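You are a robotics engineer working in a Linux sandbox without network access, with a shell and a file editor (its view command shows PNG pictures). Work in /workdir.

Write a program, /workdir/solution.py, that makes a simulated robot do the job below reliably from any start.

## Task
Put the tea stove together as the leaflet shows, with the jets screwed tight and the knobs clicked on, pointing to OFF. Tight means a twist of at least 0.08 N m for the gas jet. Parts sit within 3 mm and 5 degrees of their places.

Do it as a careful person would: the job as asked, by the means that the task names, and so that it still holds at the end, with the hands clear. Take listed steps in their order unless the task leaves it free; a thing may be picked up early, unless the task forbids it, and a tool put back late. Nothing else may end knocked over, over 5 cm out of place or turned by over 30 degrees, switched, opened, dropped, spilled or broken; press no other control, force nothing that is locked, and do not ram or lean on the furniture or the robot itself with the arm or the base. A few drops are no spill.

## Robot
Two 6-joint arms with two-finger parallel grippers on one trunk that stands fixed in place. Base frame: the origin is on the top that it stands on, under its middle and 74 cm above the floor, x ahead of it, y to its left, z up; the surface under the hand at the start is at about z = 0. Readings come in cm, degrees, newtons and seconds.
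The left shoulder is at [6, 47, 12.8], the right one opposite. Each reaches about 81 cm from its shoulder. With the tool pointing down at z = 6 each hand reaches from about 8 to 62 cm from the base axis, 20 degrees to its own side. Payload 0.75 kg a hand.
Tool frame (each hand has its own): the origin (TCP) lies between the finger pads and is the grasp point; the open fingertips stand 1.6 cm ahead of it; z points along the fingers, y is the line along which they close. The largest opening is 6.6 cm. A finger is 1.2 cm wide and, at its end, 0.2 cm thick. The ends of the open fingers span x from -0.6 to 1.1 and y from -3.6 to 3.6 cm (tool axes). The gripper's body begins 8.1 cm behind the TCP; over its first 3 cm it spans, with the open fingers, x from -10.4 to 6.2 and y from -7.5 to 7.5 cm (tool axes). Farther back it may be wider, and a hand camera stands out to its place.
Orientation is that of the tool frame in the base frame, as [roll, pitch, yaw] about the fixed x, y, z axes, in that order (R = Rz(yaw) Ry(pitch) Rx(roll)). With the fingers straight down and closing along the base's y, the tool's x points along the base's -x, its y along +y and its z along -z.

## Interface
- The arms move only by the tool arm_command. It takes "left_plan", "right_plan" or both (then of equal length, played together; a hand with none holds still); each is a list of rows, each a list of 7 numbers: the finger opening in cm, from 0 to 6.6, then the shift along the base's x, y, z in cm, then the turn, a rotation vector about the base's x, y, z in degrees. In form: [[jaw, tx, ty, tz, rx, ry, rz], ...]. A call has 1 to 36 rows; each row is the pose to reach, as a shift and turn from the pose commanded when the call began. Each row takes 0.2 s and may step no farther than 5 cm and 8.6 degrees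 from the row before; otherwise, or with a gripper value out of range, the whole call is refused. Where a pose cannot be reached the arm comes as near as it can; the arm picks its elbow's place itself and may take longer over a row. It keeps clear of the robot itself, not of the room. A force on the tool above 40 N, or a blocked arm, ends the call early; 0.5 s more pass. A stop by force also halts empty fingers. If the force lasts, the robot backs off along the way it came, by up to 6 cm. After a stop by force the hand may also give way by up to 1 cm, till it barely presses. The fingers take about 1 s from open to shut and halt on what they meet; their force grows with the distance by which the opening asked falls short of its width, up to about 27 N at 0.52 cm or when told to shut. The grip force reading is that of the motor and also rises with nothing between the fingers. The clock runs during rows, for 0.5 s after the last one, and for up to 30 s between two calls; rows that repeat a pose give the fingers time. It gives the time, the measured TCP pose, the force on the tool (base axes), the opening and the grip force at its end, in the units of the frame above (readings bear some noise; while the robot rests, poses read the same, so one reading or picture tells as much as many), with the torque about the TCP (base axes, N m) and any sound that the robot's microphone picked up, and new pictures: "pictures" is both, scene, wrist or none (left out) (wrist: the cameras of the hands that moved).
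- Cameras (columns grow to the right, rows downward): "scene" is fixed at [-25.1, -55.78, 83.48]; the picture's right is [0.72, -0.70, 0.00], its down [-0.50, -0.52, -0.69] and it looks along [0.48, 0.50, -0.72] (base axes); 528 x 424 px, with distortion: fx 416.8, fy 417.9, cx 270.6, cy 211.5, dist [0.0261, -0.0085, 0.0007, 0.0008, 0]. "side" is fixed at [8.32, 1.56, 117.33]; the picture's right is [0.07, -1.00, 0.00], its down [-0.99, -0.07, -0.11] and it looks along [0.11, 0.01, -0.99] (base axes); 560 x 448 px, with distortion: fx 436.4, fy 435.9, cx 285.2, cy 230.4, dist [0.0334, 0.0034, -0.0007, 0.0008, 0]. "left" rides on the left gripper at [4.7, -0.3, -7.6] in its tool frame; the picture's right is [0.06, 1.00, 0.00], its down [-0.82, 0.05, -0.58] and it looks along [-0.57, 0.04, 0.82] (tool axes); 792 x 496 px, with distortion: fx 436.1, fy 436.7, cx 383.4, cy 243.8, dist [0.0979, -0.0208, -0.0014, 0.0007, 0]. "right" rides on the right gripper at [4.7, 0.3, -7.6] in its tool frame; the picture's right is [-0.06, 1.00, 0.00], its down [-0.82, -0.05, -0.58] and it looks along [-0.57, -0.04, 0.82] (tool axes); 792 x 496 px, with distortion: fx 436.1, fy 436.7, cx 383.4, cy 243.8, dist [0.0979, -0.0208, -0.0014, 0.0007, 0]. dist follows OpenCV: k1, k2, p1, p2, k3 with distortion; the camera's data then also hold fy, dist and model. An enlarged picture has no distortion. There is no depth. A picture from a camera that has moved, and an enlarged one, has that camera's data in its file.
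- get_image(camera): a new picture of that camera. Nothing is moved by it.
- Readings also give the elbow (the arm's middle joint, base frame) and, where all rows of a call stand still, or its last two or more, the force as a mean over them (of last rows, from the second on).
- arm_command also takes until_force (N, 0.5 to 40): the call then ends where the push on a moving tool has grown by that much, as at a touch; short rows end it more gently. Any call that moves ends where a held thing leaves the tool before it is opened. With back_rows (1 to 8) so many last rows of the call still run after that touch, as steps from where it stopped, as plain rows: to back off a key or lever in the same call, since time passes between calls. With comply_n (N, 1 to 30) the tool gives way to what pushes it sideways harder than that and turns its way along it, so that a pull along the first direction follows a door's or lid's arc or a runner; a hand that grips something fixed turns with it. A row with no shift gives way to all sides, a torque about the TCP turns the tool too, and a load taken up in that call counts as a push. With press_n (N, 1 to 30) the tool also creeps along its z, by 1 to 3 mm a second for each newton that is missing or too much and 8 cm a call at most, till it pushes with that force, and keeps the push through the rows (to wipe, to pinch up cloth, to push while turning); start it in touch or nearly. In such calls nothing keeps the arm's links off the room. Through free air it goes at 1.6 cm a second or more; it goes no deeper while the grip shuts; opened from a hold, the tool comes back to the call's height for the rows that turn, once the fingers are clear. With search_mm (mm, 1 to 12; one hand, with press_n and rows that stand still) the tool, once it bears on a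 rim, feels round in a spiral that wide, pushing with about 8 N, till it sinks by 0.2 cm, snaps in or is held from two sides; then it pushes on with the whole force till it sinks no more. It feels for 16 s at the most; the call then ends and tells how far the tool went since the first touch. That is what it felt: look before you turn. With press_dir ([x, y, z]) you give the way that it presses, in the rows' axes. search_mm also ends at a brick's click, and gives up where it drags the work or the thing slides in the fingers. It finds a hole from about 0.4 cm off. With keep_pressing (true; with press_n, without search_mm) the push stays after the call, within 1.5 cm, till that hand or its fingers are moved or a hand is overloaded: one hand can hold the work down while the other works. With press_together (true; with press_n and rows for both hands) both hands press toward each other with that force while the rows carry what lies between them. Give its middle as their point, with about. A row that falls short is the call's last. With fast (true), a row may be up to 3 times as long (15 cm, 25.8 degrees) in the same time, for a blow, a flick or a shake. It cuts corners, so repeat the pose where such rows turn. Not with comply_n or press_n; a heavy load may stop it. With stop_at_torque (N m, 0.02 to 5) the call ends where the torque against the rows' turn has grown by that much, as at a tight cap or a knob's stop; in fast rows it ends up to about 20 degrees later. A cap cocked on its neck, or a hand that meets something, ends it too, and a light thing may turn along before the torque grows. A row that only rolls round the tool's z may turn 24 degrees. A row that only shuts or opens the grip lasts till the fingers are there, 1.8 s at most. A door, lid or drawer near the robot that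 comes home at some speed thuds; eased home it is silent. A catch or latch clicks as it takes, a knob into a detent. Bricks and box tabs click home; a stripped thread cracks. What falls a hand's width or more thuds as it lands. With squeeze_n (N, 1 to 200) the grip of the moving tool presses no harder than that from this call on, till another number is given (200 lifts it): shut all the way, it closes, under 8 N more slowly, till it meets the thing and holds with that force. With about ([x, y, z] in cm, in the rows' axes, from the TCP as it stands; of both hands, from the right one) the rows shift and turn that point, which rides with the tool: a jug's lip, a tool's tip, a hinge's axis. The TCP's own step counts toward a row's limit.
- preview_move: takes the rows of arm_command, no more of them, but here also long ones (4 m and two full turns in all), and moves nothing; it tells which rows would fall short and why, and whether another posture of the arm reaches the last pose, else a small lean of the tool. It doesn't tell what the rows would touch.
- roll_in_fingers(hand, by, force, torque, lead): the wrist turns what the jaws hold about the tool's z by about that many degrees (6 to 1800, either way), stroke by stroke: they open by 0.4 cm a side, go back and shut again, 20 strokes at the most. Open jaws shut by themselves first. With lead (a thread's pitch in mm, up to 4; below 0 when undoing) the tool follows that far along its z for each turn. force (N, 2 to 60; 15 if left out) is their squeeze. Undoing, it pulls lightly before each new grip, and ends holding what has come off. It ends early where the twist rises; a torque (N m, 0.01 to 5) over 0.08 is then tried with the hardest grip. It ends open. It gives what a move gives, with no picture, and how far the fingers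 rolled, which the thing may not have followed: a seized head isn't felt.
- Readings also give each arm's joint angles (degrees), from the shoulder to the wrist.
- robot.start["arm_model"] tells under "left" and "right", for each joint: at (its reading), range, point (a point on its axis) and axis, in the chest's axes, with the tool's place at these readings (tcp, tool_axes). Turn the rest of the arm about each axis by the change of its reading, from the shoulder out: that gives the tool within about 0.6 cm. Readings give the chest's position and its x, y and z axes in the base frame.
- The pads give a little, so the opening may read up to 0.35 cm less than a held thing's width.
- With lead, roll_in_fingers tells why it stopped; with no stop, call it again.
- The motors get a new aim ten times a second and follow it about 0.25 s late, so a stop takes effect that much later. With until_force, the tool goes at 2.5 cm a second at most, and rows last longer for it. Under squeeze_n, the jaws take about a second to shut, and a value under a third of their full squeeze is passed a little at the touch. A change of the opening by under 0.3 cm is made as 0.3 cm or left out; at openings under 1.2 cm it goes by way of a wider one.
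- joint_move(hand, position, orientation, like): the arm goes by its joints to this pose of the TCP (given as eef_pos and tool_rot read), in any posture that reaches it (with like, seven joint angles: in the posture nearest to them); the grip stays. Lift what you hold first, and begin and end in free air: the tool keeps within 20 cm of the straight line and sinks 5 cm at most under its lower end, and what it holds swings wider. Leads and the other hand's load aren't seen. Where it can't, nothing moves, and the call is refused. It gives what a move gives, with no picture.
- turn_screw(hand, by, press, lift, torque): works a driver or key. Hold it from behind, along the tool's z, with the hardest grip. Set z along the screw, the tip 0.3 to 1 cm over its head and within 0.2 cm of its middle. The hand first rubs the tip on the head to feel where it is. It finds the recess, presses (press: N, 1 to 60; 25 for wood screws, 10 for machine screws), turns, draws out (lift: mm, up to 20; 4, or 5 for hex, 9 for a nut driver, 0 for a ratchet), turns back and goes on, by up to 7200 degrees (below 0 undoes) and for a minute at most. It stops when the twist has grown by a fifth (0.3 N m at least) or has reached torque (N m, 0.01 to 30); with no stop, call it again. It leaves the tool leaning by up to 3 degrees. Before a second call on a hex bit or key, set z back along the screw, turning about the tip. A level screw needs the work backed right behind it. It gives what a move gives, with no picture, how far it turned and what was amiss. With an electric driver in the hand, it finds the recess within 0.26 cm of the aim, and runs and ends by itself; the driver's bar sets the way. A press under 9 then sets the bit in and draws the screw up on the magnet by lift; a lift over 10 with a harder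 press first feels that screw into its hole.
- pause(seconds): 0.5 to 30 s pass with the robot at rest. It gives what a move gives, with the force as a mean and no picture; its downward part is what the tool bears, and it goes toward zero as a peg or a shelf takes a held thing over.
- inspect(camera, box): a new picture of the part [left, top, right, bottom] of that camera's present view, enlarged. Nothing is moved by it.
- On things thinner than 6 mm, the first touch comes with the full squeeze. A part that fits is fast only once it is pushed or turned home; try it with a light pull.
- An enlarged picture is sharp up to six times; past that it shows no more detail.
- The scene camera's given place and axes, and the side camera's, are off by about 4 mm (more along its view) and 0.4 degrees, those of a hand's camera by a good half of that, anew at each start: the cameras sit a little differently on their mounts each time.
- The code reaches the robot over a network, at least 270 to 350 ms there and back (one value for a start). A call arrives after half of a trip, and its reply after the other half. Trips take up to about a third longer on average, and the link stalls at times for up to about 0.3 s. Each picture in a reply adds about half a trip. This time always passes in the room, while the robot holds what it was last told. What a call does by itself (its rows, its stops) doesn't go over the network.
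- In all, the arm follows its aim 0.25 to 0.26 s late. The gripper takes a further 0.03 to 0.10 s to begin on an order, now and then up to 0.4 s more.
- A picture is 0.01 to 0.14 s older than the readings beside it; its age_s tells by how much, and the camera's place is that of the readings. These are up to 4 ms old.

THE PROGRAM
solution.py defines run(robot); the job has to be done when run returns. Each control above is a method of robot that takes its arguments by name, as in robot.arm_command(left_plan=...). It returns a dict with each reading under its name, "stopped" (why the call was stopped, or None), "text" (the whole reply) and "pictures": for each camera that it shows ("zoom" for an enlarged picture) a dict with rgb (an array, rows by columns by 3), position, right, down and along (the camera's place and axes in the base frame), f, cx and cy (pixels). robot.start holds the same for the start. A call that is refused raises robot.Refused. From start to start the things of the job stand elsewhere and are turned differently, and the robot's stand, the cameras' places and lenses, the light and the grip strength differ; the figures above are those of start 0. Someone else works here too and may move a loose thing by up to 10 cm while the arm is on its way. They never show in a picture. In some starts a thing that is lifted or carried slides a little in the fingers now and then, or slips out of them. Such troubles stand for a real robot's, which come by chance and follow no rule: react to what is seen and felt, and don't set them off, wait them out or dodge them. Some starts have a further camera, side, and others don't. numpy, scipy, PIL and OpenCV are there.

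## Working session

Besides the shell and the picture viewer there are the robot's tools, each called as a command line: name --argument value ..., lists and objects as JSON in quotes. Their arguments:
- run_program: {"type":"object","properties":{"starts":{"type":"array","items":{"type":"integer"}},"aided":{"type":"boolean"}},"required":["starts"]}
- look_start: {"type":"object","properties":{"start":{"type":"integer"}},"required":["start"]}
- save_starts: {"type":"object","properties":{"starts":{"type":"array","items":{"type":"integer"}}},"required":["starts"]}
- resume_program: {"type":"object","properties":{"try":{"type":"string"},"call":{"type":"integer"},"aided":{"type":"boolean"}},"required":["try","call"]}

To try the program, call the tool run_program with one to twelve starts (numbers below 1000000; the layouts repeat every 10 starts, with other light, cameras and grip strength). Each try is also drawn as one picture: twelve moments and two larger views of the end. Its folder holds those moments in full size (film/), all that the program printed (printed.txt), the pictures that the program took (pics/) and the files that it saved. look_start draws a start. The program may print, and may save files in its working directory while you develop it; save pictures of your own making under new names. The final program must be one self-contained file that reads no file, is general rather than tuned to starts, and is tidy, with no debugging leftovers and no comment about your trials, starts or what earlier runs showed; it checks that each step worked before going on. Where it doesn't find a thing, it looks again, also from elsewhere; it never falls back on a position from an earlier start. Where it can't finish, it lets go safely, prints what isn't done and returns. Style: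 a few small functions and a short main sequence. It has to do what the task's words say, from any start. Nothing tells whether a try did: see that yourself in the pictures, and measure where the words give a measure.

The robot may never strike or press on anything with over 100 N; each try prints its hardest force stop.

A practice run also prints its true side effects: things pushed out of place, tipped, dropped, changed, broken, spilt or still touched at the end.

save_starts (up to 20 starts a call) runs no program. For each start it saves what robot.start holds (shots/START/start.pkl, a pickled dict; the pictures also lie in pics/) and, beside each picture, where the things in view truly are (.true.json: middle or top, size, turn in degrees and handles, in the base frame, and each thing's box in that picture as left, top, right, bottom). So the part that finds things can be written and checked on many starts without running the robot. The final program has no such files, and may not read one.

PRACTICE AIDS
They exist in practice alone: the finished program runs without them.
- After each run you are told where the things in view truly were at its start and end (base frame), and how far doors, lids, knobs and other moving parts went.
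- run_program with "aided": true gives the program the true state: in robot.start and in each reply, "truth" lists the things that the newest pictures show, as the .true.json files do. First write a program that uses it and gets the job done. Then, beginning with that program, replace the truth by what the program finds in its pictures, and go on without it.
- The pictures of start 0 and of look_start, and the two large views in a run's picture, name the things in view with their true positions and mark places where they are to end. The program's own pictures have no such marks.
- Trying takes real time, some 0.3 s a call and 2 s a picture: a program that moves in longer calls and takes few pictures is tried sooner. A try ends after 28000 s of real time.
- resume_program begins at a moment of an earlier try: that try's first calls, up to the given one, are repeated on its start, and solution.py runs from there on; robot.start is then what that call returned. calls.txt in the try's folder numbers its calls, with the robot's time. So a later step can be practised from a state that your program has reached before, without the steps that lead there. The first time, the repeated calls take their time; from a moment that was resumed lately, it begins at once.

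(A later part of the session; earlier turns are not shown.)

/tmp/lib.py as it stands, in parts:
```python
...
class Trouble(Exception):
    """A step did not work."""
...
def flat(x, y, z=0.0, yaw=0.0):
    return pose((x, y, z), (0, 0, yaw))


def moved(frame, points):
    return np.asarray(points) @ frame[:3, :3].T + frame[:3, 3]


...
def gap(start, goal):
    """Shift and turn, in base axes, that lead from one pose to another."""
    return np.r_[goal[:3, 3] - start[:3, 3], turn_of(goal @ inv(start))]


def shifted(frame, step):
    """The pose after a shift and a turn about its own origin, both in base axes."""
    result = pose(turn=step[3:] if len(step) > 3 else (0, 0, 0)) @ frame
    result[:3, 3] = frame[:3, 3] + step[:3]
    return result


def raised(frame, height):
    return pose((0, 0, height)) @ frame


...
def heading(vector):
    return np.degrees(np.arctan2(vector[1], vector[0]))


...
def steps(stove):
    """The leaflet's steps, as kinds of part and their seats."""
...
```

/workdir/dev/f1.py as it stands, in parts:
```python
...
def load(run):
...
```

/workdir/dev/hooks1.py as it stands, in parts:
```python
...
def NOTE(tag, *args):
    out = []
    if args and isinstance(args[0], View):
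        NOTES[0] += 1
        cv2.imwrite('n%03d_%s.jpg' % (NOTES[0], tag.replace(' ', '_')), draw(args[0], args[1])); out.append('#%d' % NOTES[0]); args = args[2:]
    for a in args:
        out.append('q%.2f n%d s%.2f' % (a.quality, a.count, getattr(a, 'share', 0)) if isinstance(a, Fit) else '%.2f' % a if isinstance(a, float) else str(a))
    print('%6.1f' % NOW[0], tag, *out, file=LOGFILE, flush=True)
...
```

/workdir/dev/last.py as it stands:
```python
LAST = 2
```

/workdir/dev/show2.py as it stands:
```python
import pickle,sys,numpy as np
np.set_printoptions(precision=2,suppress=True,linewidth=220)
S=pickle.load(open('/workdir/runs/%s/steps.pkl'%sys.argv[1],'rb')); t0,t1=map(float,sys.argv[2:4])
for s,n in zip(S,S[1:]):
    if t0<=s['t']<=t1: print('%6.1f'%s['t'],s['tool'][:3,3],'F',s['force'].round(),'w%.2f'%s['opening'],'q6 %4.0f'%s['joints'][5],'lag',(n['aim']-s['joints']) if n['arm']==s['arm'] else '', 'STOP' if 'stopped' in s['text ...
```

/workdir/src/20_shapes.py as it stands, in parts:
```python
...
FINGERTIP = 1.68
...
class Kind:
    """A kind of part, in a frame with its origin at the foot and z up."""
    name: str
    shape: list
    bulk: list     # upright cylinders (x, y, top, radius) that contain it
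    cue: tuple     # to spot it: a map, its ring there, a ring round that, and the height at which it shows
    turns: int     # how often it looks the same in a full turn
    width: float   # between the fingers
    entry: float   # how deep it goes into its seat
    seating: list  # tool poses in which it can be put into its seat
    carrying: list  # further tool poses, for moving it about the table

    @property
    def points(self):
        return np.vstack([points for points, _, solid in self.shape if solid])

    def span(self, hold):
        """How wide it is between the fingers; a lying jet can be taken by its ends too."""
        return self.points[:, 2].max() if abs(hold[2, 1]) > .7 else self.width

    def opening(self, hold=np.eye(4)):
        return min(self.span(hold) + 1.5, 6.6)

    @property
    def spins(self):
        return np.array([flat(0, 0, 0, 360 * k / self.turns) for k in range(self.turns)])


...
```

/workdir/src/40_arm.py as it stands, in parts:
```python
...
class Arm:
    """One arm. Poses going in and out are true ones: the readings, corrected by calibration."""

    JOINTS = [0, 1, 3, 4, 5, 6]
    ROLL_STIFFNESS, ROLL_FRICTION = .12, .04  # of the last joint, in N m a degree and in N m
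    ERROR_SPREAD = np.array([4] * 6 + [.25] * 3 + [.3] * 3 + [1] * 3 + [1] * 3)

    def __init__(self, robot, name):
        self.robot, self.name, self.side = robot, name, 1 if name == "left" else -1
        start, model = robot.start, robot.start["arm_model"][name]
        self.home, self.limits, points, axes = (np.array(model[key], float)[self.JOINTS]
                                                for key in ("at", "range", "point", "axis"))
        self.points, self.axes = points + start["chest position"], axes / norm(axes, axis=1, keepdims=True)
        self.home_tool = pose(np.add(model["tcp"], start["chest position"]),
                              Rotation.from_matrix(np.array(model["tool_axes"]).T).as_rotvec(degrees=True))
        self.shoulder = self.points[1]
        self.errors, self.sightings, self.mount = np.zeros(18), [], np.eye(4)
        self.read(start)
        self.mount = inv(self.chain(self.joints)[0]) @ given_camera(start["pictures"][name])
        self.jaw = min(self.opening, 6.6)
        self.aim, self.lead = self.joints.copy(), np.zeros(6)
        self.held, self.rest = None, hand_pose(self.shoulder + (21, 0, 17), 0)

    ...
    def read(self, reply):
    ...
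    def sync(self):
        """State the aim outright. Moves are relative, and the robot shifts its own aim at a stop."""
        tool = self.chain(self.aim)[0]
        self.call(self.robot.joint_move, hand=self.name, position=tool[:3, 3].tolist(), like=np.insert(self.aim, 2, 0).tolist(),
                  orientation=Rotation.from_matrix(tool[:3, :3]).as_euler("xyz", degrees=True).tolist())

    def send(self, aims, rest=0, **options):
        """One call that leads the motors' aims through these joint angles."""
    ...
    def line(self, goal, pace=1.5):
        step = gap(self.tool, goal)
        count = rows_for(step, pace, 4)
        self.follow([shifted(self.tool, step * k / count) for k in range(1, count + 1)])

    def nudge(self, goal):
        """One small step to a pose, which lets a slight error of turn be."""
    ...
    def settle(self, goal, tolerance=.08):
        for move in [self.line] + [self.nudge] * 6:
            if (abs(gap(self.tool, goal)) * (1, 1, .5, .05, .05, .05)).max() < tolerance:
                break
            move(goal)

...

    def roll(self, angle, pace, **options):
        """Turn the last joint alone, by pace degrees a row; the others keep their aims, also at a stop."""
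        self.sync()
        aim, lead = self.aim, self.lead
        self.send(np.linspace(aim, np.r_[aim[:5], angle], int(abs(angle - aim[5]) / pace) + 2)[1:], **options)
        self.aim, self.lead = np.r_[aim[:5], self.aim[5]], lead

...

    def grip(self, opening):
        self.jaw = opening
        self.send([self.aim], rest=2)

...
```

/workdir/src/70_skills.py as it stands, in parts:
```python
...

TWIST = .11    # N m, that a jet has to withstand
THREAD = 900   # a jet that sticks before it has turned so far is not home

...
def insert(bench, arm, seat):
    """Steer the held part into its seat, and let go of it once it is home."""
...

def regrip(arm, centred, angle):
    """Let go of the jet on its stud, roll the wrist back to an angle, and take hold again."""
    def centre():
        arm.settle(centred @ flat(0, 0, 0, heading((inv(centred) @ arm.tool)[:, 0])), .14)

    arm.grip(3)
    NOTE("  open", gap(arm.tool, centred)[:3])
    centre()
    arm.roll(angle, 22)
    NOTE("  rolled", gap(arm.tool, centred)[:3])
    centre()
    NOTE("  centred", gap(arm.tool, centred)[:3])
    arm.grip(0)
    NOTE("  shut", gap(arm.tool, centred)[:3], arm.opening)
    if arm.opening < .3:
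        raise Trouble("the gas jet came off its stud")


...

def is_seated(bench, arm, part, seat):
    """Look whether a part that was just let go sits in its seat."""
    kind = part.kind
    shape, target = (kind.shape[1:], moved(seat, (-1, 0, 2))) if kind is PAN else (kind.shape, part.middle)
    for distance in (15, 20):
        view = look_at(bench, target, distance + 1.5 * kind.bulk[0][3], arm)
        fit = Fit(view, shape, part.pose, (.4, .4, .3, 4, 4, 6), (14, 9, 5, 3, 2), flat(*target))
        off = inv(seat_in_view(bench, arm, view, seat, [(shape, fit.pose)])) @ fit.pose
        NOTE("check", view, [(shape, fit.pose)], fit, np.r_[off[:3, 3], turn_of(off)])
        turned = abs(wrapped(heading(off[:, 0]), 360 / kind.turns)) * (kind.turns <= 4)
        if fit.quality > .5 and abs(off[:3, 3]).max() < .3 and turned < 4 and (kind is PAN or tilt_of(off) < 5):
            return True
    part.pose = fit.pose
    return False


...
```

View /tmp/a.png

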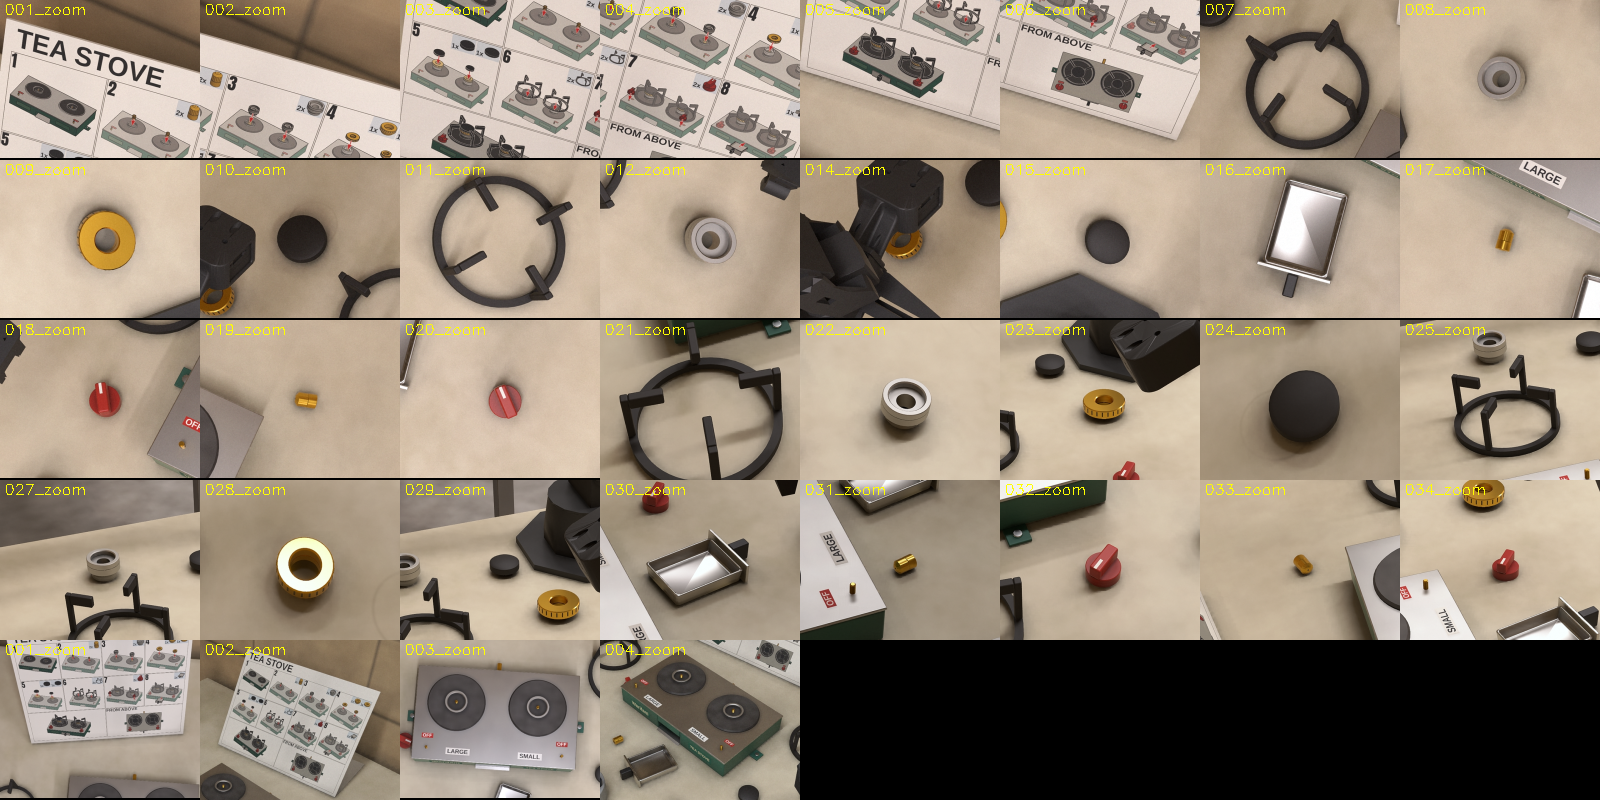

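```bash
cd /workdir; python3 - <<'EOF'
import cv2,numpy as np
a=cv2.imread('runs/003_start1/pics/001_zoom.png'); h,w=a.shape[:2]
b=cv2.resize(a[int(h*.45):,int(w*.45):],None,fx=1.6,fy=1.6,interpolation=cv2.INTER_CUBIC)
cv2.imwrite('/tmp/a.png',b); print(b.shape)
EOF
grep -E "stroke|twist|reply|adv" runs/034_start25/notes.txt | sed -e 's/the commanded pose.*//' -e 's/  */ /g' | grep -E "stroke" | cut -c1-100 | head -12;  grep -E "stroke|STATE" runs/034_start28/notes.txt | sed -e 's/  */ /g' | cut -c1-90 | head -16; grep -E "stroke|STATE" runs/034_start22/notes.txt | sed -e 's/  */ /g' | cut -c1-90 | head -16
```

```text
(392, 493, 3)
 446.3 stroke 144.89 False [ 0.04 -0.02 0.26] 1.47 [ 9.5 11.8 2.7]
 477.6 stroke 145.07 False [ 0.09 0.11 -0.15] 1.44 [-10. -12.7 -4.4]
 532.1 stroke 144.90 False [-1.05 0.99 -0.05] 0.00 [-4.5 -9.7 -4.1]
 554.5 stroke 24.54 False [ 0.6 -0.52 0.12] 0.00 [ 0.3 -1.1 2.1]
 582.5 stroke 218.98 False [-0.15 0.51 0.24] 0.00 [ -9.1 -11.3 -3. ]
 843.3 stroke 145.71 False [-0.03 -0.06 -0.1 ] 1.44 [10.9 15.2 3.1]
 879.8 stroke 144.17 False [ 0. 0.27 -0.62] 1.44 [ 3.1 3.7 -2.3]
 933.3 stroke 145.50 False [ 0.12 0.09 -0.2 ] 1.47 [-3.3 -5.4 -2.8]
1050.9 stroke 191.09 False [0.01 0. 0.12] 1.50 [ 9.8 14.4 3.9]
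1074.3 stroke 91.02 False [ 1.23 -0.97 0.12] 0.00 [-3.5 -3.9 -0.9]
1099.7 stroke 310.15 False [-0. 0.05 -0.39] 1.44 [ 1.4 3. -3.1]
1118.0 stroke 311.09 False [-0.06 -0.03 -0.27] 1.47 [12.6 16.5 3.1]
 251.7 STATE 0
 454.1 stroke 157.44 False [ 0.27 -0.11 0.28] 1.45 [-5.6 4.9 14.9]
 481.1 stroke 311.05 False [ 0.05 -0.01 0.23] 1.43 [ 4.9 -3.6 0.2]
 500.4 stroke 310.68 False [0.01 0. 0.16] 1.45 [ 9.5 -9.4 1.1]
 519.0 stroke 309.54 False [ 0.11 -0.07 0.04] 1.50 [ 0.1 -1.9 -0.2]
 543.4 stroke 309.71 False [ 0.04 0. -0.22] 1.43 [-3.2 3.4 0.5]
 566.8 stroke 309.30 False [-0.93 0.29 -0.69] 0.00 [-6.7 4.7 -2.7]
 591.0 stroke 88.00 True [-0.25 -0.12 -0.08] 1.45 [-3.6 4.2 0.5]
 610.5 stroke 113.97 False [ 1.33 0.53 -0.23] 0.00 [-5.8 5.8 -2.3]
 627.6 stroke 21.81 True [ 0.04 0.24 -0.26] 1.43 [-6.4 5.1 0.7]
 631.3 STATE 1
 763.7 stroke 132.25 False [ 0.13 -0. 0.11] 1.50 [ 2.4 2.5 -0.6]
 816.2 stroke 132.86 False [ 0.11 -0.03 0.15] 1.50 [12.6 17.2 4.3]
 870.8 stroke 132.15 False [0.48 0.16 0.28] 1.43 [-12.6 -14.9 7.8]
 892.0 stroke 310.88 False [ 0.04 0.03 -0.32] 1.43 [ 7. 8.6 -0.4]
 910.4 stroke 311.37 False [-0.08 -0.11 0.21] 1.45 [5. 8.1 6.3]
 267.2 STATE 0
 467.6 stroke 148.16 False [ 0.06 -0.04 0.14] 1.51 [-1.9 1.3 8. ]
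 490.2 stroke 310.94 False [ 0.06 -0.03 0.61] 1.48 [ 10.8 -13.6 2.6]
 510.4 stroke 310.89 False [ 0.03 -0.03 -0.09] 1.48 [-5.8 6.7 -2.1]
 529.3 stroke 310.99 False [ 0.13 -0.09 0.5 ] 1.43 [ 15. -20. 3.9]
 545.3 stroke 31.05 True [0.03 0.19 0.14] 1.46 [-15.7 18.1 0.2]
 565.0 stroke 77.47 True [-0.45 -0.24 -0.13] 1.43 [-5.9 7.4 -5.4]
 569.2 STATE 1
 756.8 stroke 87.52 True [ 0.68 -0.75 0.23] 1.43 [-4.9 -0.7 10.6]
1026.5 stroke 75.51 False [ 0.09 -0.04 0.43] 1.48 [0.2 1.7 5.3]
1097.2 stroke 68.41 False [-0.15 -0.04 0.48] 1.46 [-8.1 -7.4 0.3]
1147.7 stroke 74.81 False [-0.66 -0.18 0.46] 1.25 [ 1.9 0.5 -1.7]
```

View /tmp/a.png

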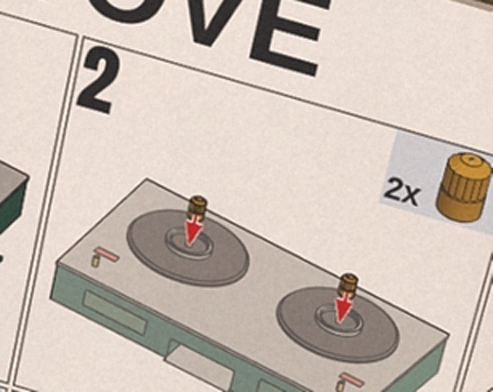

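```bash
cd /workdir; python3 - <<'EOF'
import pickle,glob,numpy as np
s=pickle.load(open(sorted(glob.glob('shots/*/start.pkl'))[0],'rb'))
for n in('left','right'):
    m=s['arm_model'][n]; print(n,np.round(m['axis'],2).tolist(), np.round(m['tool_axes'][2],2))
EOF
```

```text
left [[0.0, 0.0, -1.0], [0.41, 0.91, 0.0], [0.0, 0.0, 0.0], [0.41, 0.91, 0.0], [-0.87, 0.39, -0.32], [0.41, 0.91, -0.0], [0.01, -0.0, 1.0]] [-0.01  0.   -1.  ]
right [[0.0, 0.0, 1.0], [-0.0, 1.0, 0.0], [0.0, 0.0, 0.0], [-0.0, 1.0, 0.0], [1.0, 0.0, -0.09], [-0.0, 1.0, 0.0], [-0.01, 0.0, -1.0]] [-0.01  0.   -1.  ]
```

```bash
cd /workdir; for s in 28 29 21 22 23; do echo == $s; sed -n '1,/STATE 1/p' runs/034_start$s/notes.txt | grep -E "twist|reply|stroke" | sed -e 's/the commanded pose.*//' -e 's/reply stopped in row \([0-9]*\) (left hand): the torque.*/STOP\1/' -e 's/reply stopped in row \([0-9]*\) (left hand): the held.*/LOST\1/' -e 's/  */ /g' -e 's/stroke \([0-9]*\)\.[0-9]* \([TF]\).*/=\1\2 |/' -e 's/^ *[0-9.]* //' -e 's/twist //' | tr '\n' ' '; echo; done; python3 - <<'EOF'
import pickle,numpy as np,re
S=pickle.load(open('/workdir/runs/034_start28/steps.pkl','rb'))
for s,n in zip(S,S[1:]):
    if 512<s['t']<570 and s['opening']<2: print('%.1f q6 %.1f lag %.2f'%(s['t'],s['joints'][5],(n['aim']-s['joints'])[5]), re.findall(r'left_wrist_torque: (\[.*?\])',s['text']), re.findall(r'left_grasp_force: (\S+)',s['text']), s['opening'])
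EOF
```

```text
== 28
-156.00 0.73 =157F | -156.22 0.10 =311F | -155.77 0.44 =310F | -154.62 1.01 =309F | STOP2 149.74 1.13 -154.93 0.95 =309F | STOP2 150.15 1.16 LOST26 =309F | STOP2 150.38 0.86 STOP9 67.04 1.38 =88T | STOP3 133.41 1.21 LOST8 =113F | STOP3 132.73 1.62 =21T | 
== 29
-156.10 0.35 =157F | -155.66 0.57 =311F | -156.30 0.06 =311F | STOP26 -151.48 1.18 =306F | STOP2 151.25 1.04 LOST6 =62F | STOP3 135.83 1.48 =18T | STOP3 133.96 0.02 LOST4 =54F | STOP3 135.91 1.49 =18T | 
== 21
-156.40 0.36 =158F | -156.00 0.33 =310F | -156.12 0.20 =311F | STOP24 -115.42 1.16 -156.36 0.56 =311F | STOP3 145.82 1.55 =8T | STOP3 146.69 1.73 =8T | 
== 22
-156.10 0.39 =148F | -156.29 0.14 =310F | -156.18 0.25 =310F | -156.12 0.28 =310F | STOP4 123.73 1.42 =31T | STOP3 144.34 1.18 STOP8 77.50 1.82 =77T | 
== 23
-155.91 0.45 =162F | -156.00 0.37 =311F | -156.17 0.47 =310F | -155.00 1.06 =310F | STOP3 133.19 1.45 =21T | STOP3 133.15 1.63 =21T | 
517.0 q6 -153.8 lag -1.25 ['[-0.11, 0.0, 0.17]'] ['33.1'] 1.5
517.9 q6 -154.0 lag -1.04 ['[0.01, 0.32, 0.15]'] ['32.5'] 1.5
519.0 q6 -154.6 lag -1.01 ['[0.12, -0.05, 0.18]'] ['32.8'] 1.5
527.3 q6 154.8 lag 0.22 ['[0.19, 0.14, -0.01]'] ['33.0'] 1.45
528.3 q6 154.7 lag 0.25 ['[0.2, 0.16, -0.01]'] ['33.1'] 1.45
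529.5 q6 150.5 lag 0.00 ['[0.05, 0.24, -0.09]'] ['33.3'] 1.43
530.5 q6 150.6 lag -0.10 ['[-0.11, -0.24, -0.03]'] ['32.9'] 1.43
531.5 q6 149.7 lag -1.13 ['[0.09, 0.38, 0.19]'] ['33.5'] 1.43
532.5 q6 149.7 lag -1.13 ['[0.01, 0.39, 0.14]'] ['32.8'] 1.43
541.4 q6 -154.0 lag -0.99 ['[-0.19, -0.17, 0.14]'] ['32.9'] 1.45
542.4 q6 -154.2 lag -0.79 ['[-0.15, -0.23, 0.1]'] ['33.2'] 1.43
543.4 q6 -154.9 lag -0.95 ['[-0.29, -0.14, 0.12]'] ['33.2'] 1.43
551.6 q6 154.8 lag 0.22 ['[0.19, 0.22, -0.02]'] ['32.6'] 1.45
552.6 q6 154.8 lag 0.22 ['[0.16, 0.19, -0.02]'] ['32.7'] 1.45
553.8 q6 150.9 lag 0.00 ['[-0.16, -0.11, -0.09]'] ['33.1'] 1.43
554.8 q6 150.9 lag -0.01 ['[0.21, 0.07, 0.01]'] ['33.0'] 1.43
555.8 q6 150.1 lag -1.16 ['[-0.33, -0.05, 0.17]'] ['32.7'] 1.43
556.9 q6 149.9 lag -0.95 ['[-0.29, -0.03, 0.14]'] ['32.9'] 1.43
566.8 q6 -154.5 lag 0.00 ['[-0.12, -0.27, -0.01]'] ['23.7'] 0.0
```

```bash
cd /workdir; grep -B8 -m1 RETRY runs/034_start24/notes.txt | sed -e 's/the commanded pose.*//' -e 's/  */ /g' | cut -c1-150; t=$(grep -m1 RETRY runs/034_start24/notes.txt | awk '{print $1}'); python3 dev/show2.py 034_start24 $(python3 -c "print($t-14)") $t | cut -c1-120;  python3 dev/show2.py 034_start26 468 489 | cut -c1-120; grep -h -A1 -E "stroke 1[0-9][0-9]\." runs/034_start2[0123789]/notes.txt | grep adv | sed -e 's/\[.*\]//' | cut -c1-140 | head -9
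```

```text
 582.9 reply stopped in row 6 (left hand): the torque grew by the amount asked; 
 585.0 twist 105.16 0.26
 588.1 reply stopped in row 3 (left hand): the torque grew by the amount asked; 
 590.3 twist 76.34 0.53
 596.3 reply stopped in row 14 (left hand): the torque grew by the amount asked; 
 598.5 twist -70.30 1.86
 598.5 stroke 225.30 True [ 1.48 0.19 -0.31] 0.00 [-6.7 4.4 7.1]
 600.0 reply stopped in row 1 (left hand): the force on the tool passed its limit at 49 N (the readings are from after the stop); 
 600.0 RETRY the left arm stopped: stopped in row 1 (left hand): the force on the tool passed its limit at 49 N (the readings are from after the stop)
 586.2 [37.22  8.5   8.2 ] F [-1. -0. -3.] w1.40 q6  105 lag [-0.4  -1.6  -0.41 -0.24  0.29 -0.17] 
 588.1 [36.54  8.41  8.21] F [ 2. -4.  3.] w0.81 q6   78 lag [-0.93 -1.48 -0.58 -0.66 -0.5   0.  ] STOP
 589.2 [36.53  8.41  8.22] F [ 3. -8.  1.] w0.81 q6   78 lag [-0.98 -1.45 -0.62 -0.56 -0.48 -0.18] 
 590.3 [36.51  8.43  8.22] F [-3. -1. -2.] w0.78 q6   76 lag [-0.97 -1.42 -0.66 -0.6  -0.5  -0.53] 
 591.4 [36.5   8.43  8.22] F [-2. -0. -2.] w0.78 q6   76 lag [-0.98 -1.41 -0.68 -0.6  -0.5  -0.44] 
 596.3 [35.98  8.62  8.36] F [-6.  7. -2.] w0.00 q6  -70 lag [-1.33 -1.11 -0.91 -0.55 -1.55  0.  ] STOP
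 597.5 [36.06  8.62  8.4 ] F [-5.  1.  6.] w0.00 q6  -70 lag [-1.27 -1.11 -0.83 -0.51 -1.52 -0.56] 
 598.5 [36.04  8.63  8.41] F [-7.  4.  7.] w0.00 q6  -70 lag [-1.24 -1.06 -0.89 -0.62 -1.49 -1.86] 
 600.0 [34.88  9.23  8.48] F [ 0. -0.  0.] w2.08 q6  -69 lag [0. 0. 0. 0. 0. 0.] STOP
 468.7 [36.53 17.34  7.82] F [-5.  4. 10.] w1.50 q6 -156 lag [ 0.    0.11 -0.26  0.11 -0.41 -0.55] 
 469.7 [36.52 17.34  7.84] F [-10.   9. -13.] w1.50 q6 -156 lag [-0.03 -1.14 -1.36  0.23  0.42 -0.58] 
 470.8 [36.52 17.33  7.86] F [ -6.   6. -17.] w1.50 q6 -156 lag [-0.09 -1.47 -1.57  0.21  0.82 -0.49] 
 471.9 [36.5  17.33  8.  ] F [ -5.   6. -18.] w1.50 q6 -156 lag [-0.16 -1.77 -1.49  0.19  0.72 -0.54] 
 472.9 [36.46 17.34  8.11] F [ -5.   4. -19.] w1.48 q6 -156 lag [-0.27 -1.94 -1.56  0.21  0.75 -0.41] 
 474.0 [36.44 17.34  8.3 ] F [ -4.   4. -19.] w1.48 q6 -156 lag [-0.32 -2.07 -1.48  0.18  0.48 -0.59] 
 475.1 [36.43 17.34  8.36] F [ -4.   2. -20.] w1.48 q6 -156 lag [-0.37 -2.17 -1.57 -0.09  0.73 -0.3 ] 
 476.1 [36.42 17.34  8.5 ] F [ -6.   4. -19.] w1.44 q6 -156 lag [-0.41 -2.23 -1.52 -0.23  0.45  0.07] 
 477.2 [36.41 17.34  8.52] F [ -6.   5. -20.] w1.44 q6 -157 lag [-0.44 -2.41 -1.51 -0.39  0.17  0.47] 
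 478.3 [36.42 17.34  8.52] F [ -3.   3. -14.] w1.44 q6 -157 lag [-0.08 -1.48 -1.55  0.21  0.82 -0.48] 
 479.8 [36.31 17.39  8.95] F [ -3.   3. -19.] w1.44 q6 -157 lag [ 0.08 -2.04 -1.51 -0.1   0.89  0.33] 
 485.2 [36.45 16.96  9.25] F [ 11. -12. -21.] w1.44 q6  -72 lag [-0.26 -3.36 -0.81 -0.13  0.7   0.65] 
 488.8 [36.63 17.12 11.26] F [-0. -1.  0.] w0.00 q6  -26 lag [0. 0. 0. 0. 0. 0.] STOP
 453.3   adv  0.98:9 0.95:14 0.96:10
 730.7   adv  0.84:5 0.32:4 0.27:2 -0.23:4
 469.9   adv  0.97:9 0.95:17 0.96:2
 471.0   adv  0.99:5 0.99:13 1.00:1
 511.5   adv  0.99:17 0.99:19 0.97:22 0.85:22 0.66:22 0.65:19 0.65:15 0.65:14 0.65:5 0.66:3 0.52:23 0.45:3
 811.6   adv  0.24:6 -0.50:7
 861.6   adv  0.76:6 0.52:5 0.47:2 0.20:2 0.07:2 0.04:2
 911.9   adv  0.80:7 0.53:5 0.35:3 0.27:2 0.17:2 0.18:2 -0.12:5
1447.8   adv  0.83:4 0.48:6 0.40:0 0.24:2 0.11:3 0.03:6
```

```bash
cd /workdir; sed -n '1,/RETRY/p' runs/034_start24/notes.txt | grep -E "twist|reply|stroke|shut" | sed -e 's/the commanded pose.*//' -e 's/reply stopped in row \([0-9]*\) (left hand): the torque.*/STOP\1/' -e 's/reply stopped in row \([0-9]*\) (left hand): the held.*/LOST\1/' -e 's/  */ /g' -e 's/^ *[0-9.]* //' -e 's/twist //' | tr '\n' ' ' | sed 's/shut/\nshut/g' | cut -c1-200; for s in 20 21 22 23 24 25 26 27 28 29; do python3 - <<EOF
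import pickle,re,numpy as np
S=pickle.load(open('/workdir/runs/034_start$s/steps.pkl','rb'))
print($s,[np.median([float(re.findall(a+r'_grasp_force: (\S+)',s['text'])[0]) for s in S if s['arm']==a and 1.3<s['opening']<1.6] or [0]) for a in('left','right')],end='; ')
EOF
done
```

```text
-156.17 0.37 stroke 161.28 False [ 0.11 -0.04 0.14] 1.46 [ 6.8 -8.2 5.1] 
shut [ 0.04 0.02 -0.17] 1.46 -156.13 0.47 stroke 311.19 False [ 0.03 0.01 -0.07] 1.46 [-2.5 2.2 2.9] 
shut [ 0.08 -0.12 0.19] 1.46 -156.16 0.34 stroke 311.31 False [ 0.12 -0.05 0.15] 1.46 [ 11.3 -14.5 -0.4] 
shut [ 0.05 0.01 -0.26] 1.46 -154.32 1.19 stroke 309.09 False [-0.04 0.02 -0.25] 1.43 [-2.5 2.9 -0.9] 
shut [ 0.09 -0.11 -0.2 ] 1.46 STOP3 142.54 0.73 LOST20 stroke 243.87 False [-0.77 -0.84 -0.44] 0.00 [ 3.9 -3.3 1.7] 
shut [ 0.05 0.1 -0.11] 1.46 STOP6 105.16 0.26 STOP3 76.34 0.53 STOP14 -70.30 1.86 stroke 225.30 True [ 1.48 0.19 -0.31] 0.00 [-6.7 4.4 7.1] reply stopped in row 1 (left hand): the force on the tool pa
20 [np.float64(32.0), np.float64(32.0)]; 21 [np.float64(32.9), np.float64(33.0)]; 22 [np.float64(33.1), np.float64(33.0)]; 23 [np.float64(33.05), np.float64(33.0)]; 24 [np.float64(25.0), np.float64(25.0)]; 25 [np.float64(26.0), np.float64(26.0)]; 26 [np.float64(28.0), np.float64(0.0)]; 27 [np.float64(27.0), np.float64(27.0)]; 28 [np.float64(33.0), np.float64(33.0)]; 29 [np.float64(33.05), np.float64(33.0)]; 
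```

```bash
cd /workdir; cat > /tmp/e.py <<'EOF'
import sys; sys.path.insert(0,'/tmp')
from sub import sub
A='/workdir/src/40_arm.py'; S='/workdir/src/70_skills.py'
s=open(A).read(); i=s.index('    def roll(self'); j=s.index('    def grip(self')
s=s[:i]+'''    @property
    def rolled(self):
        """The last joint's angle, counted clockwise about the fingers; the arms are mirror images."""
        return self.joints[5] * self.clockwise

    def roll(self, angle, pace, **options):
        """Turn the last joint alone, by pace degrees a row; the others keep their aims, also at a stop."""
        self.sync()
        aim, lead, goal = self.aim, self.lead, np.r_[self.aim[:5], angle * self.clockwise]
        self.send(np.linspace(aim, goal, int(abs(goal[5] - aim[5]) / pace) + 2)[1:], **options)
        self.aim, self.lead = np.r_[aim[:5], self.aim[5]], lead

'''+s[j:]
s=s.replace('    ROLL_STIFFNESS, ROLL_FRICTION = .12, .04  # of the last joint, in N m a degree and in N m\n','')
s=s.replace('        self.shoulder = self.points[1]\n','        self.shoulder, self.clockwise = self.points[1], np.sign(self.axes[5] @ self.home_tool[:3, 2])\n')
open(A,'w').write(s)
s=open(S).read(); i=s.index('def regrip'); j=s.index('def is_seated')
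s=s[:i]+'''def stroke(arm):
    """Turn the jet clockwise as far as the wrist goes; tell whether it withstood the twist twice in one place."""
    stop = -np.inf
    while arm.rolled < 150 and arm.opening > JET_HELD:
        arm.roll(155, 12, stop_at_torque=TWIST)
        NOTE("  twist", arm.rolled, arm.opening, bool(arm.reply["stopped"]))
        if arm.reply["stopped"] and arm.rolled - stop < 35 and arm.opening > JET_HELD:
            return True
        stop = arm.rolled
    return False


def regrip(arm, centred):
    """Let go of the jet on its stud, roll the wrist back, and take hold again."""
    def centre(height=0):
        arm.settle(raised(centred, height) @ flat(0, 0, 0, heading((inv(centred) @ arm.tool)[:, 0])), .14)

    height = 0 if arm.opening > JET_HELD else 2.5
    if height:  # the jet has slid out sideways and is beside the fingers
        arm.line(raised(arm.tool, height), .5)
    arm.grip(3)
    centre(height)
    arm.roll(-155, 22)
    centre(height)
    centre()
    arm.grip(0)
    NOTE("  shut", gap(arm.tool, centred)[:3], arm.opening)


def screw_in(arm, seat):
    """Turn the held jet in strokes of the wrist till it is tight; tell whether its thread took."""
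    centred = shifted(arm.tool, moved(seat, (0, 0, .85)) - moved(arm.tool, (0, 0, FINGERTIP)))
    arm.nudge(raised(arm.tool, -.2))
    turned = 0
    for _ in range(12):
        before, firm = arm.rolled, False
        with suppress(Trouble):
            firm = stroke(arm)
        turned += arm.rolled - before
        NOTE("stroke", arm.rolled - before, firm, gap(arm.tool, centred)[:3], arm.opening)
        if firm and turned > THREAD:
            return True
        with suppress(Trouble):
            regrip(arm, centred)
        if turned > 2 * THREAD and arm.opening > JET_HELD:
            with suppress(Trouble):  # it spins freely on the stud, or it is home and the fingers slip: a pull tells
                arm.line(raised(arm.tool, 3), .4)
            return arm.opening < JET_HELD
    raise Trouble("the gas jet came off its stud")


'''+s[j:]
s=s.replace('TWIST = .11    # N m, that a jet has to withstand\n','TWIST = .085   # N m, that a jet has to withstand\nJET_HELD = 1.2  # a narrower grip has lost the jet\n')
open(S,'w').write(s)
EOF
python3 /tmp/e.py && echo "LAST = 13" > dev/last.py && ./build.sh dev/hooks1.py dev/last.py && grep -n "twist\|ROLL_" src/*.py
```

```text
src/70_skills.py:155:    """Turn the jet clockwise as far as the wrist goes; tell whether it withstood the twist twice in one place."""
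src/70_skills.py:159:        NOTE("  twist", arm.rolled, arm.opening, bool(arm.reply["stopped"]))
```

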